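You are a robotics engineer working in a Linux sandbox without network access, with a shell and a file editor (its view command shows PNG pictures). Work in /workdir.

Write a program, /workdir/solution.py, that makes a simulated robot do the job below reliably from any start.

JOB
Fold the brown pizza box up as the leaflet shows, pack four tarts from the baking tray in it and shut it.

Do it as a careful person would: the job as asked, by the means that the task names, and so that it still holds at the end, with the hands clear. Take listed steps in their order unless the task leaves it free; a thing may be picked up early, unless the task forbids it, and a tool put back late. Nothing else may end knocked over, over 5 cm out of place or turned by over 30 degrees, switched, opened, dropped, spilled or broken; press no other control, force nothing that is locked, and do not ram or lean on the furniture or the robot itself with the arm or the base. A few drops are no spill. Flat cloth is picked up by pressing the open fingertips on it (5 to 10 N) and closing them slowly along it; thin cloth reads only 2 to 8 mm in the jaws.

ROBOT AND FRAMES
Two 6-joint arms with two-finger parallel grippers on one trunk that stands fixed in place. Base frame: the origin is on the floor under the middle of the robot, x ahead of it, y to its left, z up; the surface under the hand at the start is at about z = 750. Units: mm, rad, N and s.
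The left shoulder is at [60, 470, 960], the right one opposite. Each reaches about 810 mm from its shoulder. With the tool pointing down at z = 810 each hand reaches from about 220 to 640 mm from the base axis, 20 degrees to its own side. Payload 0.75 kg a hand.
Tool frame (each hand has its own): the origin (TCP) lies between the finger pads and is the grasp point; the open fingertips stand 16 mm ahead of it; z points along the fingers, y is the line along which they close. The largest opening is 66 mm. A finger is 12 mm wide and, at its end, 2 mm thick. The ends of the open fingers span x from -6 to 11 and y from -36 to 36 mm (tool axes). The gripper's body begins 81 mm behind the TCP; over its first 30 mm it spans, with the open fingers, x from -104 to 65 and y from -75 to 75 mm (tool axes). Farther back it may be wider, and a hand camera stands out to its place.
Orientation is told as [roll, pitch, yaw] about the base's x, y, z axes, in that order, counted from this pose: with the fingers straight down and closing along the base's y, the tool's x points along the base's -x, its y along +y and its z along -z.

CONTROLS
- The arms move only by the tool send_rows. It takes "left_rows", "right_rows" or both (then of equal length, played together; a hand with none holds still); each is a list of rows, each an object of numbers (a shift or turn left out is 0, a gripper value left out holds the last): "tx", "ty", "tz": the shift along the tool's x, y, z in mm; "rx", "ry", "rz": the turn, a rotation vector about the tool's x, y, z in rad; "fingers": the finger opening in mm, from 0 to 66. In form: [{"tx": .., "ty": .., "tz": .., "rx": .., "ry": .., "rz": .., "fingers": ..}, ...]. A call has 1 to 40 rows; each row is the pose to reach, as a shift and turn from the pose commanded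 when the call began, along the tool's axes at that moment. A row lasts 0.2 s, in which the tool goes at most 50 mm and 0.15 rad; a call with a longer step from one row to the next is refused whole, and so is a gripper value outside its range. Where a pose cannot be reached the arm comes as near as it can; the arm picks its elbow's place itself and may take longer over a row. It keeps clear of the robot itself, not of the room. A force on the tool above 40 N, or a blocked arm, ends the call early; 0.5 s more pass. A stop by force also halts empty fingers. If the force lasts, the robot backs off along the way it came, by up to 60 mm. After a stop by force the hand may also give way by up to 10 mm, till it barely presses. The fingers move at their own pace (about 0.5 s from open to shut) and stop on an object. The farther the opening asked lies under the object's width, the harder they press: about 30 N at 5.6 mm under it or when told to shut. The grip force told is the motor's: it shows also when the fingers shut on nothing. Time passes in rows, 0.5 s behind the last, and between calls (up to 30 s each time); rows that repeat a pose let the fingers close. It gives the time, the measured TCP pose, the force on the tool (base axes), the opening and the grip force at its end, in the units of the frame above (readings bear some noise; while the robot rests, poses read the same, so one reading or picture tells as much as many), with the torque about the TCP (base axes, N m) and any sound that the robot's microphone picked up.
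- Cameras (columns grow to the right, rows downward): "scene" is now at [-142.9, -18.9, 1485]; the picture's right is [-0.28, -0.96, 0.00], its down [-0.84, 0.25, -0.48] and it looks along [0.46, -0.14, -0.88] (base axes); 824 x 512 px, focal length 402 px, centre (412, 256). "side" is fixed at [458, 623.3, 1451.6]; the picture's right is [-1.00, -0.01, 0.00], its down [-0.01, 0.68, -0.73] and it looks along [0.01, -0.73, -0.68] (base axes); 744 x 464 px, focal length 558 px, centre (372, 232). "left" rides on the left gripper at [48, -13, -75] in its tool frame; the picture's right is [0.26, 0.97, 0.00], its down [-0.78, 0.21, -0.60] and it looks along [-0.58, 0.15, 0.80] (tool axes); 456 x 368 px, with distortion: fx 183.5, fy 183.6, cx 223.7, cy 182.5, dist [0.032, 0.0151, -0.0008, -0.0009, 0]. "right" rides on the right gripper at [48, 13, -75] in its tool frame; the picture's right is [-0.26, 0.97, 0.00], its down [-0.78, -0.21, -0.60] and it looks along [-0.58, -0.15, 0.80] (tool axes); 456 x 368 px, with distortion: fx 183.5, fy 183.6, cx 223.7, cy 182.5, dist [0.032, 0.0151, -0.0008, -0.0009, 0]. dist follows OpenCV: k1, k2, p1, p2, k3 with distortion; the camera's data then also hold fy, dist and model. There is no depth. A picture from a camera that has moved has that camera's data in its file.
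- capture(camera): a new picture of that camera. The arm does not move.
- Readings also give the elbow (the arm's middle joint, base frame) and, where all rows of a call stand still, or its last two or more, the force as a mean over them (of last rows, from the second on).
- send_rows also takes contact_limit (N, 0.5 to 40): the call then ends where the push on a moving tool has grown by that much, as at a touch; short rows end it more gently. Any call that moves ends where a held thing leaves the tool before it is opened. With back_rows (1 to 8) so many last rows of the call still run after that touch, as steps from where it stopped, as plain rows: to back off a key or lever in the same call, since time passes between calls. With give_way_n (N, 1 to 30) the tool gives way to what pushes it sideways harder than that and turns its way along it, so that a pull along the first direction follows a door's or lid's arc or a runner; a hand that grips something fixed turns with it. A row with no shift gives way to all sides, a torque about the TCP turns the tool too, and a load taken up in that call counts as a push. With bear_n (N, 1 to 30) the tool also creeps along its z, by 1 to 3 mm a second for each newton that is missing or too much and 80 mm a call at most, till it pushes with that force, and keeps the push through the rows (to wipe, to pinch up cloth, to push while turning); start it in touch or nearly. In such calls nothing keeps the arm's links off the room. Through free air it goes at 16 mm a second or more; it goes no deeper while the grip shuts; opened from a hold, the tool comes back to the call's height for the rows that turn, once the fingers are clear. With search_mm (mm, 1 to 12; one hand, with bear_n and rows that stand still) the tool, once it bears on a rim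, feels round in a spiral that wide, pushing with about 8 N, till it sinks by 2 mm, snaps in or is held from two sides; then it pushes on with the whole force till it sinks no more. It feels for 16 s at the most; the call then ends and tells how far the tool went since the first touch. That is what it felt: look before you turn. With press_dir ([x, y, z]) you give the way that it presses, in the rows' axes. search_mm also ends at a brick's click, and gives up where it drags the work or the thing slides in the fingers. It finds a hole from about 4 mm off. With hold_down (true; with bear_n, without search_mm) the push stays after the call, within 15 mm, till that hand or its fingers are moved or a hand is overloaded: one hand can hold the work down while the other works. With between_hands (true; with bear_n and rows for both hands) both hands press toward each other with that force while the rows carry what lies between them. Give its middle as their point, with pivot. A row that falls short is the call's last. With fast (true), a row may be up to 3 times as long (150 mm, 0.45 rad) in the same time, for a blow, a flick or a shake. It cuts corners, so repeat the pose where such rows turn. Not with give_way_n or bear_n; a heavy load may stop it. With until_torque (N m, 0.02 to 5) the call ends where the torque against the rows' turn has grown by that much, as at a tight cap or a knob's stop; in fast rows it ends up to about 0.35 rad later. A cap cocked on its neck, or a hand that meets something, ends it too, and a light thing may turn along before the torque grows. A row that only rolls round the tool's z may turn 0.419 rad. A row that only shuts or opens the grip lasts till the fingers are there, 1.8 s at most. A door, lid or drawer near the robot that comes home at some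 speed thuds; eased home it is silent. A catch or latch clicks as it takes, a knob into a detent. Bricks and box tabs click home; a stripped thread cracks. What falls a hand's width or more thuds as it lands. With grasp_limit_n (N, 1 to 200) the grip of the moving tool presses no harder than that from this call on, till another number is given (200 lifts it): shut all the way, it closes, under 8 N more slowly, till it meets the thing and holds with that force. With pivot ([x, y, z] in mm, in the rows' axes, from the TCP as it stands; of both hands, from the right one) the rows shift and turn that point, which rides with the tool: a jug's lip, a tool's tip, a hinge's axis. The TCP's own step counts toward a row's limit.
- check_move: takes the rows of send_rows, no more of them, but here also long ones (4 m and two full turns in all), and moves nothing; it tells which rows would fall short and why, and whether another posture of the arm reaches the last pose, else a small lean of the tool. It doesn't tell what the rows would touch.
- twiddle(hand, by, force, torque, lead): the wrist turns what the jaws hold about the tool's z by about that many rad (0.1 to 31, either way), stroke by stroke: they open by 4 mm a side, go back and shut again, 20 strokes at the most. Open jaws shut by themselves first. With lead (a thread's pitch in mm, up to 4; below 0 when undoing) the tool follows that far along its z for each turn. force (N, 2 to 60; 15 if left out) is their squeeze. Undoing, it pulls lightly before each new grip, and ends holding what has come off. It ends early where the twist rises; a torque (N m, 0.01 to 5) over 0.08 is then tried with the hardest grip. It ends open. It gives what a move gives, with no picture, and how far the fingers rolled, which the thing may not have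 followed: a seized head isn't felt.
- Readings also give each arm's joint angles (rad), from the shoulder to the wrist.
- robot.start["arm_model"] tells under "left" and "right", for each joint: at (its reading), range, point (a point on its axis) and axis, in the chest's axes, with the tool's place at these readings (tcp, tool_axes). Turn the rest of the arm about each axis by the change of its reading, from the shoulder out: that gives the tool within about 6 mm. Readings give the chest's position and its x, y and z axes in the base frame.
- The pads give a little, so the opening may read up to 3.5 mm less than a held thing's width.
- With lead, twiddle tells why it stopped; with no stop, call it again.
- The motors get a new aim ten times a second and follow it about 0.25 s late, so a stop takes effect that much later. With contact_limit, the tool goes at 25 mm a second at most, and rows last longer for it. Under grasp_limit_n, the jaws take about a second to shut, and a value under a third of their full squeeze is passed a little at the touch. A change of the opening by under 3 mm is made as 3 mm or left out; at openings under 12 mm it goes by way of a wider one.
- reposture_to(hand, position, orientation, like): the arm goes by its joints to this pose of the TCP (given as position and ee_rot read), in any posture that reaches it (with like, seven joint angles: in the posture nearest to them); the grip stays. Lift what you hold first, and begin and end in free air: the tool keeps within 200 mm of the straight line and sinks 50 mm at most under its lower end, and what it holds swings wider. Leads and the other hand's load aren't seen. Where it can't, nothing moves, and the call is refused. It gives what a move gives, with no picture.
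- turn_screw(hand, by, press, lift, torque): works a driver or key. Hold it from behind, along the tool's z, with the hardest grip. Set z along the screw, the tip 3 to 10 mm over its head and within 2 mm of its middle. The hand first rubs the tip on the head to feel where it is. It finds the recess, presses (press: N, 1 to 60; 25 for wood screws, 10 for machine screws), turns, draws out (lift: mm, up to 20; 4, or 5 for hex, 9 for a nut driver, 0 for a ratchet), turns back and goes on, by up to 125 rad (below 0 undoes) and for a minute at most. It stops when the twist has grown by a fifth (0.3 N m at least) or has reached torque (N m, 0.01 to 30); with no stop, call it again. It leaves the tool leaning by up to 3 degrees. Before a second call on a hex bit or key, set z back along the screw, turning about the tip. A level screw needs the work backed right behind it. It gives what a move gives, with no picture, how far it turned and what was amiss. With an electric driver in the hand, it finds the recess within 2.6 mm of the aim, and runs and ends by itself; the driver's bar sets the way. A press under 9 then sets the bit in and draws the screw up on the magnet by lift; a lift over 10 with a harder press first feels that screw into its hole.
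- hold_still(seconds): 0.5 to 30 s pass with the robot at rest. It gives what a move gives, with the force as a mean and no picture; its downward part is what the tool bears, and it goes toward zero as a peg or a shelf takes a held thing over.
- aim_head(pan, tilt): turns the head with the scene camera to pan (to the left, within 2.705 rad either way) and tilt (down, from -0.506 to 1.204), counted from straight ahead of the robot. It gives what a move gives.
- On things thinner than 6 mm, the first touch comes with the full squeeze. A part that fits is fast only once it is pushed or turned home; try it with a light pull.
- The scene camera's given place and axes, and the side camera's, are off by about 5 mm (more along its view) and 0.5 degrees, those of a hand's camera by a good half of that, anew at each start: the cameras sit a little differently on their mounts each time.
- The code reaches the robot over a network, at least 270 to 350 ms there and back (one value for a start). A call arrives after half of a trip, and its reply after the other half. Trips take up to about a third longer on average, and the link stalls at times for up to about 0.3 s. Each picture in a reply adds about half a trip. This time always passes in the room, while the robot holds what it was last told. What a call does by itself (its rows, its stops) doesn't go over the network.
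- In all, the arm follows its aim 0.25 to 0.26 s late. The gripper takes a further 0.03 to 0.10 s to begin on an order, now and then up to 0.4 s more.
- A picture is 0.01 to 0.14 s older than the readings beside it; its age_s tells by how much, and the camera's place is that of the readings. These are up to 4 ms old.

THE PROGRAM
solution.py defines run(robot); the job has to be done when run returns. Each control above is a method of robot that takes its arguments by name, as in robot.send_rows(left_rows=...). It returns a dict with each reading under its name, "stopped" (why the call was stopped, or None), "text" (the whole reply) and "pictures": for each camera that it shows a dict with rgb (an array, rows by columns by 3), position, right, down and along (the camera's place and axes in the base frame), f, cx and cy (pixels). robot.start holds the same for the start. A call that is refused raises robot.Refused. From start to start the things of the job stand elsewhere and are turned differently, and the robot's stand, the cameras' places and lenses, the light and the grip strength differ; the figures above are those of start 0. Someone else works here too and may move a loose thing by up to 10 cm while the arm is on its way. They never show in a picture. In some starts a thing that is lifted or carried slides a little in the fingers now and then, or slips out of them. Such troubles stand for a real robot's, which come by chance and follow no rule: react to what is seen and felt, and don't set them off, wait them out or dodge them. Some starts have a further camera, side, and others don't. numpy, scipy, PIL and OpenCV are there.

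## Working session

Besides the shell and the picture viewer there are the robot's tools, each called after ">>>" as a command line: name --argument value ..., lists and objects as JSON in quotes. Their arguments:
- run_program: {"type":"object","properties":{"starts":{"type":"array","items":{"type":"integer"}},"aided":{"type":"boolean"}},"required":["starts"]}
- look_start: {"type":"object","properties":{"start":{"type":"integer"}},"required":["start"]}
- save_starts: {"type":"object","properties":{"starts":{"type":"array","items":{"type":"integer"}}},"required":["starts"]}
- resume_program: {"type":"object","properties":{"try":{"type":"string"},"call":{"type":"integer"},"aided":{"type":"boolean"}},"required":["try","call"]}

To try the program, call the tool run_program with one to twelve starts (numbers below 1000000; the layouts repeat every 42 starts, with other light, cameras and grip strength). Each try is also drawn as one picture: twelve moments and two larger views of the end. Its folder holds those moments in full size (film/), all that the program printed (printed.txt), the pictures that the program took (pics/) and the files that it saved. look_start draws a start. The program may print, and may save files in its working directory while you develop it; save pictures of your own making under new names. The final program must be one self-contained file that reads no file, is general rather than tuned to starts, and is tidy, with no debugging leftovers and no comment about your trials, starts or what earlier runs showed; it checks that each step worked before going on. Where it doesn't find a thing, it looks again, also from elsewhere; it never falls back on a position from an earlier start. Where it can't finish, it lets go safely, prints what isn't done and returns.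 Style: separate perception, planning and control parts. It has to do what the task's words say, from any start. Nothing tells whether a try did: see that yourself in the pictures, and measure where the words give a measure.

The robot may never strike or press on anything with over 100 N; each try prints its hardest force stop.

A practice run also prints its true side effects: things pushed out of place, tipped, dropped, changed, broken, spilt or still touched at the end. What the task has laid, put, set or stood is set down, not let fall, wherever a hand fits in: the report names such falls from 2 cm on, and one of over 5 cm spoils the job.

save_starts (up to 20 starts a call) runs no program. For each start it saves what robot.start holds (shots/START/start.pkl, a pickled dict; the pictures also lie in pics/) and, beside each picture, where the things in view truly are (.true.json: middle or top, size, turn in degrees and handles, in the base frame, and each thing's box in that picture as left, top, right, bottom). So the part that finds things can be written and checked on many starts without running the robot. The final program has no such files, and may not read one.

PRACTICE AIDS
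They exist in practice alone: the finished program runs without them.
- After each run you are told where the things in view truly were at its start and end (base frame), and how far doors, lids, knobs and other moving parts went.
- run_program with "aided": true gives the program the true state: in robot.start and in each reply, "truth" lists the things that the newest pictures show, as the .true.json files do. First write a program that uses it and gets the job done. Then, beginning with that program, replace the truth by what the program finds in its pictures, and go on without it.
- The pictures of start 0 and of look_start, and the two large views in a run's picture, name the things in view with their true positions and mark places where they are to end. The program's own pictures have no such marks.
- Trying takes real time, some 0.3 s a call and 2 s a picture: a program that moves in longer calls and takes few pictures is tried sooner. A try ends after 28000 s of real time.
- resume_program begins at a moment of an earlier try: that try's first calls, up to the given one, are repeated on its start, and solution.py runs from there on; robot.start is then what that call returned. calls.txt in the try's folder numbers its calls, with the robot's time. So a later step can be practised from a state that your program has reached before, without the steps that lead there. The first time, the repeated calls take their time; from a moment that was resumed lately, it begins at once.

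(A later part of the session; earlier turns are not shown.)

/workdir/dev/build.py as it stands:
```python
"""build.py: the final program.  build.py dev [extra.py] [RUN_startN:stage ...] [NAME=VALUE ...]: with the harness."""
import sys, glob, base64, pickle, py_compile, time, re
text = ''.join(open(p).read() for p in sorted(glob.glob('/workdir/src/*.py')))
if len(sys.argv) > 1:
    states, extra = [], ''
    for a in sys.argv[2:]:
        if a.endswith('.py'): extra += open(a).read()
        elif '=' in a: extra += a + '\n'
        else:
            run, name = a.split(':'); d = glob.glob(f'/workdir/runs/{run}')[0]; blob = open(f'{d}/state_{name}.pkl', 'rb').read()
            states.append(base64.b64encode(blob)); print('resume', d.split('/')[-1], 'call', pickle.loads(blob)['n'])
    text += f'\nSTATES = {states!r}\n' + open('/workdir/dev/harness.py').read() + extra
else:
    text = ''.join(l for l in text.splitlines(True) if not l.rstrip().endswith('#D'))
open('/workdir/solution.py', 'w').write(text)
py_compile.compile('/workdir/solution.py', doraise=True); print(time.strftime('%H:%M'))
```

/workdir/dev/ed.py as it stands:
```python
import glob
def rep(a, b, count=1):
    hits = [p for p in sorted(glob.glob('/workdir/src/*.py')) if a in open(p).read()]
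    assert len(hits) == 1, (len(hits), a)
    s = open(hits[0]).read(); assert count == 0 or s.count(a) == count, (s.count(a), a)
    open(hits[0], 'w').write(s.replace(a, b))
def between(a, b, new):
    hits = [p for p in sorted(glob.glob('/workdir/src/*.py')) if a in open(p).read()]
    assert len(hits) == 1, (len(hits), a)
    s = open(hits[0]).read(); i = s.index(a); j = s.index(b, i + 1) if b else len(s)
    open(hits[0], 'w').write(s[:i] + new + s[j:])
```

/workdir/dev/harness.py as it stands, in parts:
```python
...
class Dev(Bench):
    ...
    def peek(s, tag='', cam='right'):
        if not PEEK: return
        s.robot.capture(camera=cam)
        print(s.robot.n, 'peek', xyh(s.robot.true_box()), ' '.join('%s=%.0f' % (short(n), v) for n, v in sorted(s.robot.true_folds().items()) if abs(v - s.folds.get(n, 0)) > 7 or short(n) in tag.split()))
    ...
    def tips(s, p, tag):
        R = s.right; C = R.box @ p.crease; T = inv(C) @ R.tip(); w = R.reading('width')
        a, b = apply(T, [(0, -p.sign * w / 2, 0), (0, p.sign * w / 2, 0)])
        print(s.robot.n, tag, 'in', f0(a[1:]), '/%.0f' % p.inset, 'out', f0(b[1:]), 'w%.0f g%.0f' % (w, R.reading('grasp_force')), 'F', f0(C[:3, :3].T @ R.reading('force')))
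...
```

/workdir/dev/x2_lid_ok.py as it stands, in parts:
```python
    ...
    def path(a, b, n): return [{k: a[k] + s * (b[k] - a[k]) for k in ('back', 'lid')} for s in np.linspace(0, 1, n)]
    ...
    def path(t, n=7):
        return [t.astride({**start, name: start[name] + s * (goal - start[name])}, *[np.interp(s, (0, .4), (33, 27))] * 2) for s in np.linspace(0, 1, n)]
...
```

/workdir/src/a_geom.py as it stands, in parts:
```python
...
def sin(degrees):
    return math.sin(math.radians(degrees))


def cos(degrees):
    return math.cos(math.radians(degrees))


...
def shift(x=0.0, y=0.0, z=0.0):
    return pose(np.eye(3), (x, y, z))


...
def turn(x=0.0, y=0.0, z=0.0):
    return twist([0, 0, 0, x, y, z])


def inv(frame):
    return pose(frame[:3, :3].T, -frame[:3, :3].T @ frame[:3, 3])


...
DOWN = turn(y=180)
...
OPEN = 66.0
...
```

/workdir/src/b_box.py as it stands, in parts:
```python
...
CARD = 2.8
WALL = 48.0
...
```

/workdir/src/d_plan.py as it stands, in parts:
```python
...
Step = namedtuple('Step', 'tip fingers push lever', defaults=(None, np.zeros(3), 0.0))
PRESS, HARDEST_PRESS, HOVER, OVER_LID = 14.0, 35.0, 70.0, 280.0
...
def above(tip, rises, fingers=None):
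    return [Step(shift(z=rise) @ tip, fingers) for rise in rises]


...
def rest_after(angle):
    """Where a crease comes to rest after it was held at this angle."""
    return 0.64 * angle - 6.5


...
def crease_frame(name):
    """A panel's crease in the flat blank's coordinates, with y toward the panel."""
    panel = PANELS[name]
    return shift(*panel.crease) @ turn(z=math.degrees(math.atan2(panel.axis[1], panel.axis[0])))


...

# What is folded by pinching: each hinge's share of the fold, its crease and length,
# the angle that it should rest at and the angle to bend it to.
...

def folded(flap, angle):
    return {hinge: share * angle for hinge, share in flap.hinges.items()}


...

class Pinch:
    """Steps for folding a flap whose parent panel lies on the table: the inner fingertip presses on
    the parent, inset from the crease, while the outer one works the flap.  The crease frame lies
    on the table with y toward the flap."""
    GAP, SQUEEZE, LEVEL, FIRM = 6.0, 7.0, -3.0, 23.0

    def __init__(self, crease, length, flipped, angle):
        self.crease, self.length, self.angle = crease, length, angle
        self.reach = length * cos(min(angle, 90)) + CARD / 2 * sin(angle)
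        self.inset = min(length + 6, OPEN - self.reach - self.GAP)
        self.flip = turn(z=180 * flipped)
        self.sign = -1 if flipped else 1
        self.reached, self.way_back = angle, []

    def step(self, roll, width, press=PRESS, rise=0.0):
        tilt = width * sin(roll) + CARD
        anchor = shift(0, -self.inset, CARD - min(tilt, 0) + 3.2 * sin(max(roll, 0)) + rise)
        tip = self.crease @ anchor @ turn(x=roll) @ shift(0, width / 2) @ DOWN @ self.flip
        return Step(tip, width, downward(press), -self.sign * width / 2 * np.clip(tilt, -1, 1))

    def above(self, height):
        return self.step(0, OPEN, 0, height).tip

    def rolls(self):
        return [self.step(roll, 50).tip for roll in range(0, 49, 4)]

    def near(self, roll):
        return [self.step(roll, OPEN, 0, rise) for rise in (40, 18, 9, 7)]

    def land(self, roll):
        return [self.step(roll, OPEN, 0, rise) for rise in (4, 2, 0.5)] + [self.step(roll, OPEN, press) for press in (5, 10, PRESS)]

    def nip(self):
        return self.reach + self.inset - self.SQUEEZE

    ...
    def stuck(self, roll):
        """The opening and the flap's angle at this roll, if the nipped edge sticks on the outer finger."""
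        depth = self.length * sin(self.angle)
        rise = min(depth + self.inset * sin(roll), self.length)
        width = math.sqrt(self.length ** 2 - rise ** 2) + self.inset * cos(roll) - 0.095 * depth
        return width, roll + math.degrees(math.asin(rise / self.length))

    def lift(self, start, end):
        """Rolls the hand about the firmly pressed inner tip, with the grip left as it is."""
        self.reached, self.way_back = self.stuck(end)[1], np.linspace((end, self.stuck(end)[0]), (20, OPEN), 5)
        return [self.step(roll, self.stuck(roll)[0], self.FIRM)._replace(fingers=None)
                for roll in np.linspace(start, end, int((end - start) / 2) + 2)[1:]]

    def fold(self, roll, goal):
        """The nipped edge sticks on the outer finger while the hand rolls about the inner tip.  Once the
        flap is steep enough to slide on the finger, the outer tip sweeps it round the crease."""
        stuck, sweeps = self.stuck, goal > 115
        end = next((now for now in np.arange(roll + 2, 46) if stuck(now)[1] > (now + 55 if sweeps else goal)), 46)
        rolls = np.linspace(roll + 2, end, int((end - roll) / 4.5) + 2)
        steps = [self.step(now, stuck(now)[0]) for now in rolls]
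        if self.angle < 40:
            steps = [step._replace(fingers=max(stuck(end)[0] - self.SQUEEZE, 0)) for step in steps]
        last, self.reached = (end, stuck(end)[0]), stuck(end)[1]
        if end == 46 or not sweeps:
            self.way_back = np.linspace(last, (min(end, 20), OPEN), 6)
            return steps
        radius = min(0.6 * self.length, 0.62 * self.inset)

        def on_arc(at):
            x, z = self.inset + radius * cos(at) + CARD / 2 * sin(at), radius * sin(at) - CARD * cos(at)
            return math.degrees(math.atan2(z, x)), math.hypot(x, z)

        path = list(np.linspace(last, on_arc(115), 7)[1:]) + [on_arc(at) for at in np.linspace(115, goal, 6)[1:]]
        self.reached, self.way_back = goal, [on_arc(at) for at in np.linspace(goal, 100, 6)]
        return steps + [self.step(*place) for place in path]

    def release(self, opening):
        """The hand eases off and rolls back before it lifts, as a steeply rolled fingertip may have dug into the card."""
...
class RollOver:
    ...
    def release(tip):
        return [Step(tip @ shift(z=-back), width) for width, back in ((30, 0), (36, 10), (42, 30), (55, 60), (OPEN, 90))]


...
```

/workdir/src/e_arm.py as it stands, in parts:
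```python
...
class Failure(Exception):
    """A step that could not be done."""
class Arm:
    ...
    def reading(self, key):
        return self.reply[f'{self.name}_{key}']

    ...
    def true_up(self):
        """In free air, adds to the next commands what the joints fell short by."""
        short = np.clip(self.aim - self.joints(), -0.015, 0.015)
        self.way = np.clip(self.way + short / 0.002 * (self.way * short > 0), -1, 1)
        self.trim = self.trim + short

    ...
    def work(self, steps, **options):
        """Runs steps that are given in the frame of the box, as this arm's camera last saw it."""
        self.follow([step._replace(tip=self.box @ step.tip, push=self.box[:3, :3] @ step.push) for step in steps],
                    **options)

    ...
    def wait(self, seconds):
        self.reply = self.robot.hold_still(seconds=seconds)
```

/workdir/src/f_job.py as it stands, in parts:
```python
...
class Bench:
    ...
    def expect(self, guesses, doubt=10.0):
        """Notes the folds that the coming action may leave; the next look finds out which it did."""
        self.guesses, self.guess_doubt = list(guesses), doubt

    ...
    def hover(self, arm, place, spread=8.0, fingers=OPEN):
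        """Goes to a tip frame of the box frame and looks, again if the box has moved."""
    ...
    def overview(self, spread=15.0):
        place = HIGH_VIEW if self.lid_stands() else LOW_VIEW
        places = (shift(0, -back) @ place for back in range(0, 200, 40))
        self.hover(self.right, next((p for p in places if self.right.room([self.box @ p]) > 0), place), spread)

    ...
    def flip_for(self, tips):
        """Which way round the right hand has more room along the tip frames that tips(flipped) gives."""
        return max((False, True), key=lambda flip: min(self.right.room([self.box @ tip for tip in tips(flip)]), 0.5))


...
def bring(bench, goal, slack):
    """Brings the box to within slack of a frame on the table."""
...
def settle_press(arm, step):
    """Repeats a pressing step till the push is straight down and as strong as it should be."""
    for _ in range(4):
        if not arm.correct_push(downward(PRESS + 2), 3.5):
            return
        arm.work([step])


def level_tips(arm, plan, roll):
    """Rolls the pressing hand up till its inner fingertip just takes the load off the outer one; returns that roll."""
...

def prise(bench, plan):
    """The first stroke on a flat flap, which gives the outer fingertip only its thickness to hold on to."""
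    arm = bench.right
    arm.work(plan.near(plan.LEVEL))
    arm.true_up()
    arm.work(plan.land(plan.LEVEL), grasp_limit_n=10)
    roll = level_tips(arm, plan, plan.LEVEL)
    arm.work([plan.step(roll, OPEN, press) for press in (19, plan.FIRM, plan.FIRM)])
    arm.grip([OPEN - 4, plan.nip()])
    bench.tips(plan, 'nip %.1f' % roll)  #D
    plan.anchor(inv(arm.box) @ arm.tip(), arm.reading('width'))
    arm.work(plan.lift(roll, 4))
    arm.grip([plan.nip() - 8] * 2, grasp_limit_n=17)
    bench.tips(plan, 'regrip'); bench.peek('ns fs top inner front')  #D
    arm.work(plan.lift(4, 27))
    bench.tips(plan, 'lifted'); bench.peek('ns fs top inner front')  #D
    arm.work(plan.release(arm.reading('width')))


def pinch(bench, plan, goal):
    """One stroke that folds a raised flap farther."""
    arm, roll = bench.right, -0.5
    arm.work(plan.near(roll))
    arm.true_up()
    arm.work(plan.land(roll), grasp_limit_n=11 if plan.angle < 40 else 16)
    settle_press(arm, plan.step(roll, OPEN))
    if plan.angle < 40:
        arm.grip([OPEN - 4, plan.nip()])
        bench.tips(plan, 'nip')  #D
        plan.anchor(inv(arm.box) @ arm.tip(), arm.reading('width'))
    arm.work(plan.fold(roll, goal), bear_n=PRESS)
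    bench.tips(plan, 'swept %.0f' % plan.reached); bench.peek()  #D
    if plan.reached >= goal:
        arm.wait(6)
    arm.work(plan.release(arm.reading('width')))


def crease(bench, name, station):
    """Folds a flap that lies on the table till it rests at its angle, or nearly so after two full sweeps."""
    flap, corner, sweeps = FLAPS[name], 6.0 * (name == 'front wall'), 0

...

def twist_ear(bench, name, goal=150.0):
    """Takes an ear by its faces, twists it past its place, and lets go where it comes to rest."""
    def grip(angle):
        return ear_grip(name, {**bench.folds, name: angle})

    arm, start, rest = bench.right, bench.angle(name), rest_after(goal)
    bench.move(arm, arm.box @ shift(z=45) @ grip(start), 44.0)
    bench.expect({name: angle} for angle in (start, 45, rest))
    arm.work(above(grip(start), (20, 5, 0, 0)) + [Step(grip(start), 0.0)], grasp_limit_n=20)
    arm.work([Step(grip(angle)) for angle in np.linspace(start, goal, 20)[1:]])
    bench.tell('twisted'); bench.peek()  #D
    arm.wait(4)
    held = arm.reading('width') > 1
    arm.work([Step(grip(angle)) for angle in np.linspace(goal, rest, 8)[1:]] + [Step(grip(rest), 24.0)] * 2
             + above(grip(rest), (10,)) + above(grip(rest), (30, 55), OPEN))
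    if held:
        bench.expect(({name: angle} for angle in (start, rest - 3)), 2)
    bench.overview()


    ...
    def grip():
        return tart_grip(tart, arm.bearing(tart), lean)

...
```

```bash
cd /workdir && for s in 0 6; do echo "-- $s"; python3 dev/strokes.py 065_start$s 3 | cut -c1-170; done; python3 - <<'E'
import sys; sys.path.insert(0,'dev')
from ed import *
between('''# What is folded by pinching''','''def folded(flap''','''# What is folded by pinching: each hinge's share of the fold, its crease and length, how far in
# from the crease a fingertip may press, the angle that it should rest at and the angle to bend it to.
Flap = namedtuple('Flap', 'hinges crease length inset rest goal')
FLAPS = {
    'near side': Flap({'near side': 1}, crease_frame('near side'), WALL, 54, 83, 156),
    'far side': Flap({'far side': 1}, crease_frame('far side'), WALL, 54, 83, 156),
    'inner wall': Flap({'top': 0.08, 'inner': 0.92}, shift(0, 145.5), 46.0, 42, 84, 172),
    'front wall': Flap({'front': 1}, crease_frame('front'), 54.5, 54, 25, 76),
}


''')
between('''class Pinch:''','''    def above(self, height):''','''class Pinch:
    """Steps for folding a flap whose parent panel lies on the table: the inner fingertip presses on
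    the parent, inset from the crease, while the outer one works the flap.  The whole hand also drags
    inward, which relieves the inner fingertip.  The crease frame lies on the table with y toward the flap."""
    GAP, SQUEEZE, LEVEL, FIRM = 6.0, 7.0, -3.0, 23.0

    def __init__(self, flap, flipped, angle, drag=0.0):
        self.crease, self.length, self.angle, self.drag = flap.crease, flap.length, angle, drag
        self.reach = flap.length * cos(min(angle, 90)) + CARD / 2 * sin(angle)
        self.inset = min(flap.inset, OPEN - self.reach - self.GAP)
        self.flip = turn(z=180 * flipped)
        self.sign = -1 if flipped else 1
        self.reached, self.way_back = angle, []

    def step(self, roll, width, press=PRESS, rise=0.0, drag=0.0):
        tilt = width * sin(roll) + CARD
        anchor = shift(0, -self.inset, CARD - min(tilt, 0) + 3.2 * sin(max(roll, 0)) + rise)
        tip = self.crease @ anchor @ turn(x=roll) @ shift(0, width / 2) @ DOWN @ self.flip
        push = self.crease[:3, :3] @ (0, -drag, -press)
        return Step(tip, width, push, -self.sign * width / 2 * np.clip(tilt, -1, 1))

''')
rep('''self.step(roll, self.stuck(roll)[0], self.FIRM)._replace(fingers=None)''','''self.step(roll, self.stuck(roll)[0], self.FIRM, drag=self.drag)._replace(fingers=None)''')
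rep('''steps = [self.step(now, stuck(now)[0]) for now in rolls]''','''steps = [self.step(now, stuck(now)[0], drag=self.drag) for now in rolls]''')
rep('''return steps + [self.step(*place) for place in path]''','''return steps + [self.step(*place, drag=self.drag * share) for place, share in zip(path, np.linspace(1, 0, len(path)))]''')
rep('''    def fold(self, roll, goal):''','''    def fold(self, roll):''')
rep('''stuck, sweeps = self.stuck, goal > 115''','''stuck, goal, sweeps = self.stuck, self.goal, self.goal > 115''')
rep('''        self.crease, self.length, self.angle, self.drag = flap.crease, flap.length, angle, drag
''','''        self.crease, self.length, self.goal, self.angle, self.drag = flap.crease, flap.length, flap.goal, angle, drag
''')
between('''def prise(bench, plan):''','''def twist_ear(''','''def prise(bench, plan):
    """The first stroke on a flat flap, which gives the outer fingertip only its thickness to hold on to.
    Returns whether the edge was held to the end."""
    arm = bench.right
    arm.work(plan.near(plan.LEVEL))
    arm.true_up()
    arm.work(plan.land(plan.LEVEL), grasp_limit_n=10)
    roll = level_tips(arm, plan, plan.LEVEL)
    arm.work([plan.step(roll, OPEN, press) for press in (19, plan.FIRM, plan.FIRM)])
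    arm.grip([OPEN - 4, plan.nip()])
    bench.tips(plan, 'nip %.1f d%d' % (roll, plan.drag))  #D
    plan.anchor(inv(arm.box) @ arm.tip(), arm.reading('width'))
    arm.work(plan.lift(roll, 4))
    arm.grip([plan.nip() - 8] * 2, grasp_limit_n=15)
    bench.tips(plan, 'regrip'); bench.peek('ns fs top inner front')  #D
    arm.work(plan.lift(4, 27))
    bench.tips(plan, 'lifted'); bench.peek('ns fs top inner front')  #D
    held = arm.reading('grasp_force') > 3
    arm.work(plan.release(arm.reading('width')))
    return held


def pinch(bench, plan):
    """One stroke that folds a raised flap farther."""
    arm, roll = bench.right, -0.5
    arm.work(plan.near(roll))
    arm.true_up()
    arm.work(plan.land(roll), grasp_limit_n=12 if plan.angle < 40 else 16)
    settle_press(arm, plan.step(roll, OPEN))
    if plan.angle < 40:
        arm.grip([OPEN - 4, plan.nip()])
        bench.tips(plan, 'nip d%d' % plan.drag)  #D
        plan.anchor(inv(arm.box) @ arm.tip(), arm.reading('width'))
    arm.work(plan.fold(roll), bear_n=PRESS)
    bench.tips(plan, 'swept %.0f' % plan.reached); bench.peek()  #D
    if plan.reached >= plan.goal:
        arm.wait(6)
    arm.work(plan.release(arm.reading('width')))


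def crease(bench, name, station):
    """Folds a flap that lies on the table till it rests at its angle, or nearly so after two full sweeps.
    After a stroke that gained nothing, the next one drags with another force."""
    flap, corner = FLAPS[name], 6.0 * (name == 'front wall')
    sweeps, misses, lifted = 0, 0, False

    def angle():
        return max(bench.angle(*flap.hinges), 0)

    def plan():
        flipped = bench.flip_for(lambda flip: Pinch(flap, flip, angle() + corner).rolls())
        return Pinch(flap, flipped, angle() + corner, DRAGS[misses % len(DRAGS)])

    for _ in range(20):
        if angle() >= flap.rest * (0.88 if sweeps > 1 else 1):
            return
        bring(bench, station(), 25 if name == 'near side' else 50)
        bench.hover(bench.right, plan().above(HOVER + 3 * corner))
        stroke, before = plan(), angle()
        bench.expect([folded(flap, before)])
        if before < 7 and not lifted:
            lifted = prise(bench, stroke)
        else:
            lifted = False
            pinch(bench, stroke)
        sweeps += stroke.reached >= flap.goal
        bench.expect(folded(flap, rest) for rest in np.linspace(before, rest_after(stroke.reached), 4))
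        bench.overview()
        misses += not lifted and angle() < before + 4
    raise Failure(f'the {name} does not stay up')


''')
rep('''def folded(flap, angle):''','''DRAGS = (5.0, 8.0, 2.0)


def folded(flap, angle):''')
rep('''}


DRAGS''','''}
DRAGS''')
E
cat dev/strokes.py; python3 dev/build.py dev && python3 dev/dry.py 0 | tail; python3 dev/dry.py 14 | tail
```

```text
-- 0
 | nip w58 g9 lifted in [-6 3]/10 out [37 24] w48 g12 F [2 5 14] >fs=83 inner=21 ns=82 top=10 => 
 | nip w58 g8 lifted in [-3 3]/10 out [38 23] w46 g10 F [5 6 14] >fs=83 inner=27 ns=82 top=8 => inner=6(?)
 | nip w60 g9 swept 63 in [-6 3]/12 out [26 36] w46 g1 F [-2 -1 20] >inner=44 top=11 => top=7(?) inner=10(?)
 | nip w60 g9 swept 76 in [-10 4]/14 out [21 35] w44 g0 F [-5 -4 20] >inner=56 => inner=16(?)
    STOP 359 stopped in row 1 (right hand): the held thing left the tool; the comma [-1.3, -0.7, 5.6]
 | nip w58 g9 swept 84 in [-8 4]/15 out [20 32] w39 g4 F [0 1 16] >inner=70 => top=13(?) inner=22(?)
 | nip w55 g5 swept 176 in [-11 8]/17 out [-4 12] w8 g10 F [-5 1 19] >inner=136 => top=19(?) inner=61(?)
 swept 176 in [-48 2]/49 out [-29 7] w20 g0 F [-1 1 11] >inner=155 => top=34(?) inner=72(?)
 | nip w60 g9 lifted in [-2 4]/6 out [44 26] w51 g15 F [4 4 15] >fs=79 front=28 inner=100 ns=82 top=15 => 
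 | nip w62 g8 lifted in [-5 3]/10 out [42 26] w52 g7 F [5 6 16] >fs=79 front=38 inner=92 ns=82 top=9 => front=8(?)
 | nip w59 g8 swept 70 in [-4 4]/8 out [30 39] w50 g11 F [1 2 20] >front=60 inner=92 top=10 => front=27(?)
-- 6
 | nip w60 g9 lifted in [-6 3]/11 out [37 24] w48 g11 F [4 6 12] >fs=84 inner=19 ns=85 top=11 => 
 | nip w58 g9 lifted in [-2 4]/10 out [39 24] w46 g7 F [5 5 14] >fs=84 inner=26 ns=85 top=8 => inner=6(?)
 | nip w60 g9 lifted in [-7 3]/12 out [36 24] w48 g7 F [6 5 13] >fs=84 inner=30 ns=85 top=10 => inner=10(?)
 | nip w60 g9 swept 67 in [-7 4]/12 out [26 38] w48 g0 F [-0 -1 18] >inner=42 top=12 => top=6(?)
 | nip w57 g10 swept 71 in [-7 4]/11 out [24 35] w44 g6 F [1 1 18] >inner=58 => top=9(?) inner=15(?)
 | nip w55 g7 swept 82 in [-10 3]/12 out [16 30] w38 g0 F [2 -0 17] >inner=87 => top=15(?) inner=24(?)
    STOP 427 stopped in row 18 (right hand): the held thing left the tool; the comm [-0.7, 0.6, 1.1]
 swept 176 in [-22 3]/23 out [-15 7] w8 g0 F [-3 0 14] >inner=102 top=3 => top=17(?) inner=59(?)
 swept 176 in [-42 3]/46 out [-26 8] w18 g0 F [-3 -0 14] >inner=155 => top=28(?) inner=75(?)
 | nip w60 g8 lifted in [-2 4]/7 out [43 27] w51 g16 F [5 4 14] >fs=83 front=28 inner=103 ns=85 top=13 => front=4(?)
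 | nip w60 g8 lifted in [-4 3]/8 out [42 26] w52 g16 F [4 5 13] >fs=83 front=38 inner=92 ns=85 top=8 => front=9(?)
 | nip w58 g9 swept 70 in [-4 4]/7 out [30 40] w50 g10 F [-1 1 19] >front=60 inner=92 top=8 => front=28(?)
"""strokes.py RUN_start stage: one line per stroke."""
import sys, re
lines = open(f'/workdir/runs/{sys.argv[1]}/out.txt').read().split('== stage ')
for part in lines:
    if part[:1] in sys.argv[2:]:
        out = ''
        for l in part.split('\n'):
            l = re.sub(r'^\d+ ', '', l.strip())
            if l.startswith('nip'): out += ' | nip' + re.search(r' (w\d+ g\d+)', l).group(0)
            elif l.startswith(('swept', 'lifted')): out += ' ' + l.replace(' /', '/')
            elif l.startswith('peek') and ('swept' in out or 'lifted' in out): out += ' >' + ' '.join(x for x in l.split(']')[-1].split() if not x.endswith(('=0', '=-0')) and 'e=' not in x)
            elif l.startswith('look') and out and ('swept' in out or 'lifted' in out): print(out, '=>', ' '.join(x for x in l.split(']')[-1].split() if 'e=' not in x)); out = ''
            elif 'TROUBLE' in l or 'STOP' in l: print('   ', l[:110])
03:11
0 sim time 1096
14 sim time 1060
```

```bash
cd /workdir && sed -i "s/out += ' | nip' + re.search(r' (w\\\\d+ g\\\\d+)', l).group(0)/out += ' | ' + re.search(r'd\\\\d', l).group(0) + re.search(r' (w\\\\d+ g\\\\d+)', l).group(0)/" dev/strokes.py && grep -n "nip" dev/strokes.py && python3 dev/build.py dev MAX_TROUBLES=4
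```

```text
9:            if l.startswith('nip'): out += ' | ' + re.search(r'd\d', l).group(0) + re.search(r' (w\d+ g\d+)', l).group(0)
03:11
```

>>> run_program --starts '[1,10,14,3,17,8]' --aided true

```text
start 1: the program ran to its end; ended at 1353 s after 603 calls; force stops 0; side effects: none; picture: runs/071_start1/film.png
truly, at the start (base frame, mm): brown pizza box middle [333.0, -138.0, 751.0], turned 173.0 degrees; tart middle [493.0, 263.0, 764.0], turned 144.0 degrees; brown pizza box inside top [333.0, -140.0, 753.0], turned 173.0 degrees; tart middle [401.0, 188.0, 764.0], turned -6.0 degrees; tart middle [409.0, 271.0, 764.0], turned 94.0 degrees; tart middle [484.0, 179.0, 764.0], turned 44.0 degrees; brown pizza box front wall middle [348.0, -23.0, 751.0], turned to -0.0 degrees (shut 90.0, open 0.0); brown pizza box wall top middle [351.0, 4.0, 751.0], turned to -0.0 degrees (shut 90.0, open 0.0); brown pizza box inner wall middle [354.0, 31.0, 751.0], turned to 0.0 degrees (shut 90.0, open 0.0); brown pizza box left front ear middle [457.0, -35.0, 751.0], turned to -0.0 degrees (shut 90.0, open 0.0); brown pizza box right front ear middle [238.0, -8.0, 751.0], turned to -0.0 degrees (shut 90.0, open 0.0); brown pizza box left side middle [443.0, -152.0, 751.0], turned to 0.0 degrees (shut 90.0, open 0.0); brown pizza box right side middle [223.0, -124.0, 751.0], turned to 0.0 degrees (shut 90.0, open 0.0); baking tray middle [447.0, 225.0, 754.0], turned -6.0 degrees; brown pizza box back wall middle [318.0, -253.0, 751.0], turned to -0.0 degrees (shut 90.0, open 0.0); brown pizza box left back ear middle [428.0, -266.0, 751.0], turned to 0.0 degrees (shut 90.0, open 0.0)
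truly, at the end (base frame, mm): brown pizza box middle [363.0, -200.0, 751.0], turned 178.0 degrees; tart middle [333.0, -222.0, 763.0], turned -33.0 degrees; brown pizza box inside top [362.0, -202.0, 753.0], turned 178.0 degrees; tart middle [452.0, -69.0, 760.0], turned 24.0 degrees; tart middle [409.0, 271.0, 764.0], turned 94.0 degrees; tart middle [493.0, 263.0, 764.0], turned 144.0 degrees; brown pizza box wall top middle [366.0, -111.0, 800.0], turned to 88.4 degrees (shut 90.0, open 0.0); brown pizza box front wall middle [366.0, -108.0, 776.0], turned to 89.4 degrees (shut 90.0, open 0.0); brown pizza box inner wall middle [365.0, -115.0, 776.0], turned to 90.7 degrees (shut 90.0, open 0.0); brown pizza box left front ear middle [423.0, -113.0, 776.0], turned to 89.6 degrees (shut 90.0, open 0.0); brown pizza box right front ear middle [308.0, -110.0, 776.0], turned to 89.6 degrees (shut 90.0, open 0.0); red towel middle [316.0, 540.0, 771.0], its own corners [[346.0, 591.0, 751.0], [360.0, 477.0, 751.0], [314.0, 502.0, 787.0], [289.0, 646.0, 751.0]], 27% lying open; brown pizza box left side middle [449.0, -203.0, 776.0], turned to 89.1 degrees (shut 90.0, open 0.0); brown pizza box right side middle [276.0, -197.0, 776.0], turned to 89.5 degrees (shut 90.0, open 0.0); brown pizza box lid flap middle [358.0, -348.0, 967.0], turned to 54.5 degrees (shut 90.0, open 0.0); brown pizza box left lid wing middle [441.0, -330.0, 875.0], turned to 88.2 degrees (shut 90.0, open 0.0)
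truly, parts that move: brown pizza box front wall turns from 90 (shut) to 0 (open) degrees: -0 at the start, -1.1 to 90.6 on the way, 89.4 at the end; brown pizza box wall top turns from 90 (shut) to 0 (open) degrees: -0 at the start, -0 to 95.1 on the way, 88.4 at the end; brown pizza box inner wall turns from 90 (shut) to 0 (open) degrees: 0 at the start, 0 to 155.1 on the way, 90.7 at the end; brown pizza box left front ear turns from 90 (shut) to 0 (open) degrees: -0 at the start, -2.7 to 147.9 on the way, 89.6 at the end; brown pizza box right front ear turns from 90 (shut) to 0 (open) degrees: -0 at the start, -1.4 to 147 on the way, 89.6 at the end; brown pizza box left side turns from 90 (shut) to 0 (open) degrees: 0 at the start, 0 to 136.4 on the way, 89.1 at the end; brown pizza box right side turns from 90 (shut) to 0 (open) degrees: 0 at the start, 0 to 134.7 on the way, 89.5 at the end; brown pizza box back wall turns from 90 (shut) to 0 (open) degrees: -0 at the start, -2.2 to 83.5 on the way, 40.9 at the end

start 10: the program ran to its end; ended at 504 s after 218 calls; force stops 0; side effects: none; picture: runs/071_start10/film.png
truly, at the start (base frame, mm): brown pizza box middle [418.0, -247.0, 751.0], turned -162.0 degrees; tart middle [488.0, 103.0, 764.0], turned -111.0 degrees; brown pizza box inside top [418.0, -248.0, 753.0], turned -162.0 degrees; tart middle [584.0, 33.0, 764.0], turned 99.0 degrees; tart middle [571.0, 116.0, 764.0], turned 149.0 degrees; tart middle [501.0, 20.0, 764.0], turned -161.0 degrees; brown pizza box inner wall middle [366.0, -85.0, 751.0], turned to 0.0 degrees (shut 90.0, open 0.0); brown pizza box right side middle [312.0, -281.0, 751.0], turned to 0.0 degrees (shut 90.0, open 0.0); brown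 pizza box front wall middle [382.0, -137.0, 751.0], turned to -0.0 degrees (shut 90.0, open 0.0); brown pizza box right front ear middle [277.0, -169.0, 751.0], turned to -0.0 degrees (shut 90.0, open 0.0); brown pizza box wall top middle [374.0, -110.0, 751.0], turned to -0.0 degrees (shut 90.0, open 0.0); baking tray middle [536.0, 68.0, 754.0], turned 99.0 degrees; brown pizza box left side middle [523.0, -213.0, 751.0], turned to 0.0 degrees (shut 90.0, open 0.0); brown pizza box back wall middle [453.0, -357.0, 751.0], turned to -0.0 degrees (shut 90.0, open 0.0); brown pizza box left front ear middle [487.0, -101.0, 751.0], turned to -0.0 degrees (shut 90.0, open 0.0); brown pizza box right back ear middle [348.0, -390.0, 751.0], turned to 0.0 degrees (shut 90.0, open 0.0)
truly, at the end (base frame, mm): brown pizza box middle [423.0, -288.0, 751.0], turned -180.0 degrees; tart middle [488.0, 103.0, 764.0], turned -111.0 degrees; brown pizza box inside top [423.0, -289.0, 753.0], turned -180.0 degrees; tart middle [584.0, 33.0, 764.0], turned 99.0 degrees; tart middle [571.0, 116.0, 764.0], turned 149.0 degrees; tart middle [501.0, 20.0, 764.0], turned -161.0 degrees; brown pizza box right back ear middle [361.0, -378.0, 779.0], turned to 86.7 degrees (shut 90.0, open 0.0); brown pizza box left back ear middle [493.0, -377.0, 783.0], turned to 86.4 degrees (shut 90.0, open 0.0); brown pizza box back wall middle [424.0, -404.0, 752.0], turned to 0.0 degrees (shut 90.0, open 0.0); brown pizza box right side middle [334.0, -288.0, 775.0], turned to 82.4 degrees (shut 90.0, open 0.0); brown pizza box lid middle [424.0, -514.0, 752.0], turned to -0.0 degrees (shut 90.0, open 0.0); brown pizza box left side middle [518.0, -287.0, 774.0], turned to 70.4 degrees (shut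 90.0, open 0.0); brown pizza box right lid wing middle [324.0, -518.0, 752.0], turned to 0.2 degrees (shut 90.0, open 0.0); brown pizza box left lid wing middle [525.0, -517.0, 752.0], turned to 0.2 degrees (shut 90.0, open 0.0); brown pizza box right front ear middle [362.0, -196.0, 779.0], turned to 81.8 degrees (shut 90.0, open 0.0); red towel middle [416.0, 390.0, 771.0], its own corners [[446.0, 441.0, 751.0], [460.0, 327.0, 751.0], [414.0, 352.0, 787.0], [389.0, 496.0, 751.0]], 27% lying open
truly, parts that move: brown pizza box inner wall turns from 90 (shut) to 0 (open) degrees: 0 at the start, 0 to 0 on the way, -0 at the end; brown pizza box right side turns from 90 (shut) to 0 (open) degrees: 0 at the start, 0 to 139.3 on the way, 82.4 at the end; brown pizza box front wall turns from 90 (shut) to 0 (open) degrees: -0 at the start, -0 to 0.5 on the way, 0.3 at the end; brown pizza box right front ear turns from 90 (shut) to 0 (open) degrees: -0 at the start, -9.9 to 140.2 on the way, 81.8 at the end; brown pizza box wall top turns from 90 (shut) to 0 (open) degrees: -0 at the start, -0.1 to -0 on the way, -0.1 at the end; brown pizza box left side turns from 90 (shut) to 0 (open) degrees: 0 at the start, 0 to 121.2 on the way, 70.4 at the end; brown pizza box back wall turns from 90 (shut) to 0 (open) degrees: -0 at the start, -0.6 to 0.2 on the way, 0 at the end; brown pizza box left front ear turns from 90 (shut) to 0 (open) degrees: -0 at the start, -0 to 0.4 on the way, 0.2 at the end

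start 14: the program ran to its end; ended at 1395 s after 609 calls; force stops 0; side effects: none; picture: runs/071_start14/film.png
truly, at the start (base frame, mm): brown pizza box middle [409.0, -345.0, 751.0], turned -152.0 degrees; tart middle [371.0, -13.0, 764.0], turned 38.0 degrees; brown pizza box inside top [410.0, -347.0, 753.0], turned -152.0 degrees; tart middle [438.0, 39.0, 764.0], turned 88.0 degrees; tart middle [320.0, 54.0, 764.0], turned 138.0 degrees; tart middle [386.0, 105.0, 764.0], turned -172.0 degrees; baking tray middle [379.0, 46.0, 754.0], turned 38.0 degrees; brown pizza box inner wall middle [330.0, -195.0, 751.0], turned to 0.0 degrees (shut 90.0, open 0.0); brown pizza box front wall middle [355.0, -243.0, 751.0], turned to -0.0 degrees (shut 90.0, open 0.0); brown pizza box wall top middle [343.0, -219.0, 751.0], turned to -0.0 degrees (shut 90.0, open 0.0); brown pizza box left front ear middle [452.0, -190.0, 751.0], turned to -0.0 degrees (shut 90.0, open 0.0); brown pizza box right front ear middle [257.0, -293.0, 751.0], turned to -0.0 degrees (shut 90.0, open 0.0); brown pizza box right side middle [311.0, -397.0, 751.0], turned to 0.0 degrees (shut 90.0, open 0.0); red towel middle [366.0, 340.0, 771.0], its own corners [[396.0, 391.0, 751.0], [410.0, 277.0, 751.0], [364.0, 302.0, 787.0], [339.0, 446.0, 751.0]], 27% lying open; brown pizza box left side middle [507.0, -294.0, 751.0], turned to 0.0 degrees (shut 90.0, open 0.0); brown pizza box back wall middle [463.0, -448.0, 751.0], turned to -0.0 degrees (shut 90.0, open 0.0)
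truly, at the end (base frame, mm): brown pizza box middle [359.0, -205.0, 751.0], turned 179.0 degrees; tart middle [327.0, -231.0, 763.0], turned 26.0 degrees; brown pizza box inside top [359.0, -206.0, 753.0], turned 179.0 degrees; tart middle [391.0, -234.0, 763.0], turned -151.0 degrees; tart middle [388.0, -170.0, 763.0], turned 67.0 degrees; tart middle [326.0, -170.0, 763.0], turned 158.0 degrees; red towel middle [366.0, 340.0, 771.0], its own corners [[396.0, 391.0, 751.0], [410.0, 277.0, 751.0], [364.0, 302.0, 787.0], [339.0, 446.0, 751.0]], 27% lying open; brown pizza box right back ear middle [298.0, -292.0, 775.0], turned to 89.4 degrees (shut 90.0, open 0.0); brown pizza box back wall middle [357.0, -297.0, 776.0], turned to 87.5 degrees (shut 90.0, open 0.0); brown pizza box left back ear middle [417.0, -294.0, 776.0], turned to 89.5 degrees (shut 90.0, open 0.0); brown pizza box lid middle [358.0, -212.0, 796.0], turned to 94.5 degrees (shut 90.0, open 0.0)
truly, parts that move: brown pizza box inner wall turns from 90 (shut) to 0 (open) degrees: 0 at the start, 0 to 154.4 on the way, 98.8 at the end; brown pizza box front wall turns from 90 (shut) to 0 (open) degrees: -0 at the start, -0.2 to 90.6 on the way, 89.5 at the end; brown pizza box wall top turns from 90 (shut) to 0 (open) degrees: -0 at the start, -0.2 to 95.1 on the way, 81 at the end; brown pizza box left front ear turns from 90 (shut) to 0 (open) degrees: -0 at the start, -1.6 to 147.9 on the way, 89.6 at the end; brown pizza box right front ear turns from 90 (shut) to 0 (open) degrees: -0 at the start, -1.9 to 147.8 on the way, 89.6 at the end; brown pizza box right side turns from 90 (shut) to 0 (open) degrees: 0 at the start, 0 to 135.3 on the way, 89.9 at the end; brown pizza box left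 side turns from 90 (shut) to 0 (open) degrees: 0 at the start, 0 to 135.6 on the way, 89.5 at the end; brown pizza box back wall turns from 90 (shut) to 0 (open) degrees: -0 at the start, -0.5 to 90.5 on the way, 87.5 at the end

start 3: the program ran to its end; ended at 1762 s after 807 calls; force stops 0; side effects: none; picture: runs/071_start3/film.png
truly, at the start (base frame, mm): brown pizza box middle [511.0, -267.0, 751.0], turned 166.0 degrees; tart middle [624.0, 110.0, 764.0], turned -25.0 degrees; brown pizza box inside top [510.0, -269.0, 753.0], turned 166.0 degrees; tart middle [555.0, 158.0, 764.0], turned -125.0 degrees; tart middle [506.0, 90.0, 764.0], turned -75.0 degrees; tart middle [575.0, 41.0, 764.0], turned 25.0 degrees; baking tray middle [565.0, 100.0, 754.0], turned -125.0 degrees; brown pizza box right front ear middle [433.0, -126.0, 751.0], turned to -0.0 degrees (shut 90.0, open 0.0); brown pizza box right side middle [404.0, -240.0, 751.0], turned to 0.0 degrees (shut 90.0, open 0.0); brown pizza box right back ear middle [375.0, -352.0, 751.0], turned to 0.0 degrees (shut 90.0, open 0.0); brown pizza box inner wall middle [553.0, -103.0, 751.0], turned to 0.0 degrees (shut 90.0, open 0.0); brown pizza box wall top middle [546.0, -129.0, 751.0], turned to -0.0 degrees (shut 90.0, open 0.0); brown pizza box front wall middle [540.0, -155.0, 751.0], turned to -0.0 degrees (shut 90.0, open 0.0); red towel middle [416.0, 440.0, 771.0], its own corners [[446.0, 491.0, 751.0], [460.0, 377.0, 751.0], [414.0, 402.0, 787.0], [389.0, 546.0, 751.0]], 27% lying open; brown pizza box back wall middle [482.0, -380.0, 751.0], turned to -0.0 degrees (shut 90.0, open 0.0)
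truly, at the end (base frame, mm): brown pizza box middle [378.0, -193.0, 751.0], turned 174.0 degrees; tart middle [343.0, -219.0, 763.0], turned -107.0 degrees; brown pizza box inside top [378.0, -195.0, 753.0], turned 174.0 degrees; tart middle [403.0, -222.0, 763.0], turned 80.0 degrees; tart middle [413.0, -161.0, 763.0], turned -175.0 degrees; tart middle [354.0, -150.0, 763.0], turned -64.0 degrees; red towel middle [416.0, 440.0, 771.0], its own corners [[446.0, 491.0, 751.0], [460.0, 377.0, 751.0], [414.0, 402.0, 787.0], [389.0, 546.0, 751.0]], 27% lying open; brown pizza box right back ear middle [309.0, -275.0, 776.0], turned to 89.4 degrees (shut 90.0, open 0.0); brown pizza box back wall middle [368.0, -286.0, 776.0], turned to 87.5 degrees (shut 90.0, open 0.0); brown pizza box left back ear middle [427.0, -288.0, 775.0], turned to 89.5 degrees (shut 90.0, open 0.0)
truly, parts that move: brown pizza box right front ear turns from 90 (shut) to 0 (open) degrees: -0 at the start, -1 to 146.1 on the way, 89.6 at the end; brown pizza box right side turns from 90 (shut) to 0 (open) degrees: 0 at the start, 0 to 131 on the way, 89.5 at the end; brown pizza box right back ear turns from 90 (shut) to 0 (open) degrees: 0 at the start, -0.6 to 150.6 on the way, 89.4 at the end; brown pizza box inner wall turns from 90 (shut) to 0 (open) degrees: 0 at the start, -0.2 to 147.2 on the way, 92.5 at the end; brown pizza box wall top turns from 90 (shut) to 0 (open) degrees: -0 at the start, -0 to 95.1 on the way, 88.1 at the end; brown pizza box front wall turns from 90 (shut) to 0 (open) degrees: -0 at the start, -0.3 to 90.7 on the way, 89.5 at the end; brown pizza box back wall turns from 90 (shut) to 0 (open) degrees: -0 at the start, -3.4 to 90.5 on the way, 87.5 at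 the end; brown pizza box right lid wing turns from 90 (shut) to 0 (open) degrees: 0 at the start, 0 to 150.5 on the way, 87.8 at the end

start 17: the program ran to its end; ended at 1563 s after 673 calls; force stops 1, the hardest at 43 N; side effects: none; picture: runs/071_start17/film.png
truly, at the start (base frame, mm): brown pizza box middle [392.0, -259.0, 751.0], turned -171.0 degrees; tart middle [473.0, 104.0, 764.0], turned 180.0 degrees; brown pizza box inside top [392.0, -261.0, 753.0], turned -171.0 degrees; tart middle [473.0, 20.0, 764.0], turned -80.0 degrees; tart middle [389.0, 105.0, 764.0], turned -130.0 degrees; tart middle [389.0, 21.0, 764.0], turned -30.0 degrees; baking tray middle [431.0, 62.0, 754.0], turned 180.0 degrees; brown pizza box inner wall middle [365.0, -91.0, 751.0], turned to 0.0 degrees (shut 90.0, open 0.0); brown pizza box wall top middle [369.0, -118.0, 751.0], turned to -0.0 degrees (shut 90.0, open 0.0); brown pizza box back wall middle [411.0, -373.0, 751.0], turned to -0.0 degrees (shut 90.0, open 0.0); brown pizza box left side middle [501.0, -241.0, 751.0], turned to 0.0 degrees (shut 90.0, open 0.0); brown pizza box front wall middle [374.0, -145.0, 751.0], turned to -0.0 degrees (shut 90.0, open 0.0); brown pizza box right side middle [283.0, -277.0, 751.0], turned to 0.0 degrees (shut 90.0, open 0.0); brown pizza box left back ear middle [520.0, -355.0, 751.0], turned to 0.0 degrees (shut 90.0, open 0.0); brown pizza box right back ear middle [302.0, -390.0, 751.0], turned to 0.0 degrees (shut 90.0, open 0.0); brown pizza box left front ear middle [482.0, -125.0, 751.0], turned to -0.0 degrees (shut 90.0, open 0.0)
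truly, at the end (base frame, mm): brown pizza box middle [358.0, -214.0, 751.0], turned 176.0 degrees; tart middle [322.0, -242.0, 763.0], turned -43.0 degrees; brown pizza box inside top [358.0, -216.0, 753.0], turned 176.0 degrees; tart middle [390.0, -246.0, 763.0], turned -14.0 degrees; tart middle [390.0, -184.0, 763.0], turned -148.0 degrees; tart middle [327.0, -179.0, 763.0], turned 148.0 degrees; red towel middle [416.0, 340.0, 771.0], its own corners [[446.0, 391.0, 751.0], [460.0, 277.0, 751.0], [414.0, 302.0, 787.0], [389.0, 446.0, 751.0]], 27% lying open; brown pizza box right back ear middle [293.0, -299.0, 776.0], turned to 89.4 degrees (shut 90.0, open 0.0); brown pizza box back wall middle [352.0, -307.0, 776.0], turned to 87.6 degrees (shut 90.0, open 0.0); brown pizza box left back ear middle [412.0, -307.0, 776.0], turned to 89.6 degrees (shut 90.0, open 0.0); brown pizza box lid middle [358.0, -221.0, 797.0], turned to 94.3 degrees (shut 90.0, open 0.0)
truly, parts that move: brown pizza box inner wall turns from 90 (shut) to 0 (open) degrees: 0 at the start, -0.4 to 153.3 on the way, 93.8 at the end; brown pizza box wall top turns from 90 (shut) to 0 (open) degrees: -0 at the start, -0.2 to 95.1 on the way, 86.7 at the end; brown pizza box back wall turns from 90 (shut) to 0 (open) degrees: -0 at the start, -2.1 to 90.5 on the way, 87.6 at the end; brown pizza box left side turns from 90 (shut) to 0 (open) degrees: 0 at the start, 0 to 136.2 on the way, 89.5 at the end; brown pizza box front wall turns from 90 (shut) to 0 (open) degrees: -0 at the start, -0.2 to 90.9 on the way, 89.5 at the end; brown pizza box right side turns from 90 (shut) to 0 (open) degrees: 0 at the start, 0 to 137.4 on the way, 89.5 at the end; brown pizza box left back ear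 turns from 90 (shut) to 0 (open) degrees: 0 at the start, -2.5 to 144 on the way, 89.6 at the end; brown pizza box right back ear turns from 90 (shut) to 0 (open) degrees: 0 at the start, -5.9 to 143.7 on the way, 89.4 at the end

start 8: the program ran to its end; ended at 1828 s after 837 calls; force stops 0; side effects: none; picture: runs/071_start8/film.png
truly, at the start (base frame, mm): brown pizza box middle [371.0, -208.0, 751.0], turned 170.0 degrees; tart middle [466.0, 173.0, 764.0], turned -102.0 degrees; brown pizza box inside top [371.0, -210.0, 753.0], turned 170.0 degrees; tart middle [419.0, 282.0, 764.0], turned -152.0 degrees; tart middle [497.0, 251.0, 764.0], turned 158.0 degrees; tart middle [388.0, 204.0, 764.0], turned -52.0 degrees; brown pizza box front wall middle [392.0, -94.0, 751.0], turned to -0.0 degrees (shut 90.0, open 0.0); brown pizza box right front ear middle [283.0, -73.0, 751.0], turned to -0.0 degrees (shut 90.0, open 0.0); brown pizza box right side middle [262.0, -188.0, 751.0], turned to 0.0 degrees (shut 90.0, open 0.0); brown pizza box wall top middle [397.0, -67.0, 751.0], turned to -0.0 degrees (shut 90.0, open 0.0); brown pizza box inner wall middle [401.0, -41.0, 751.0], turned to 0.0 degrees (shut 90.0, open 0.0); brown pizza box left front ear middle [501.0, -112.0, 751.0], turned to -0.0 degrees (shut 90.0, open 0.0); brown pizza box left side middle [480.0, -228.0, 751.0], turned to 0.0 degrees (shut 90.0, open 0.0); brown pizza box back wall middle [350.0, -322.0, 751.0], turned to -0.0 degrees (shut 90.0, open 0.0); brown pizza box right back ear middle [242.0, -302.0, 751.0], turned to 0.0 degrees (shut 90.0, open 0.0); baking tray middle [442.0, 228.0, 754.0], turned 158.0 degrees
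truly, at the end (base frame, mm): brown pizza box middle [373.0, -202.0, 751.0], turned 177.0 degrees; tart middle [344.0, -225.0, 763.0], turned -82.0 degrees; brown pizza box inside top [373.0, -203.0, 753.0], turned 177.0 degrees; tart middle [399.0, -227.0, 763.0], turned -44.0 degrees; tart middle [409.0, -168.0, 763.0], turned 165.0 degrees; tart middle [348.0, -161.0, 763.0], turned 117.0 degrees; red towel middle [366.0, 490.0, 771.0], its own corners [[396.0, 541.0, 751.0], [410.0, 427.0, 751.0], [364.0, 452.0, 787.0], [339.0, 596.0, 751.0]], 27% lying open; baking tray middle [442.0, 228.0, 754.0], turned 158.0 degrees; brown pizza box right back ear middle [308.0, -286.0, 776.0], turned to 89.4 degrees (shut 90.0, open 0.0); brown pizza box back wall middle [368.0, -294.0, 776.0], turned to 87.4 degrees (shut 90.0, open 0.0); brown pizza box left back ear middle [428.0, -293.0, 776.0], turned to 89.4 degrees (shut 90.0, open 0.0); square bowl middle [747.0, 458.0, 922.0], turned -85.0 degrees
truly, parts that move: brown pizza box front wall turns from 90 (shut) to 0 (open) degrees: -0 at the start, -0.3 to 90.6 on the way, 89.4 at the end; brown pizza box right front ear turns from 90 (shut) to 0 (open) degrees: -0 at the start, -8.9 to 148.3 on the way, 89.6 at the end; brown pizza box right side turns from 90 (shut) to 0 (open) degrees: 0 at the start, 0 to 138.8 on the way, 89.4 at the end; brown pizza box wall top turns from 90 (shut) to 0 (open) degrees: -0 at the start, -0 to 95.1 on the way, 83.1 at the end; brown pizza box inner wall turns from 90 (shut) to 0 (open) degrees: 0 at the start, 0 to 155.1 on the way, 96 at the end; brown pizza box left front ear turns from 90 (shut) to 0 (open) degrees: -0 at the start, -4.7 to 147.9 on the way, 89.6 at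 the end; brown pizza box left side turns from 90 (shut) to 0 (open) degrees: 0 at the start, 0 to 137.8 on the way, 89.3 at the end; brown pizza box back wall turns from 90 (shut) to 0 (open) degrees: -0 at the start, -3.2 to 90.5 on the way, 87.4 at the end
```

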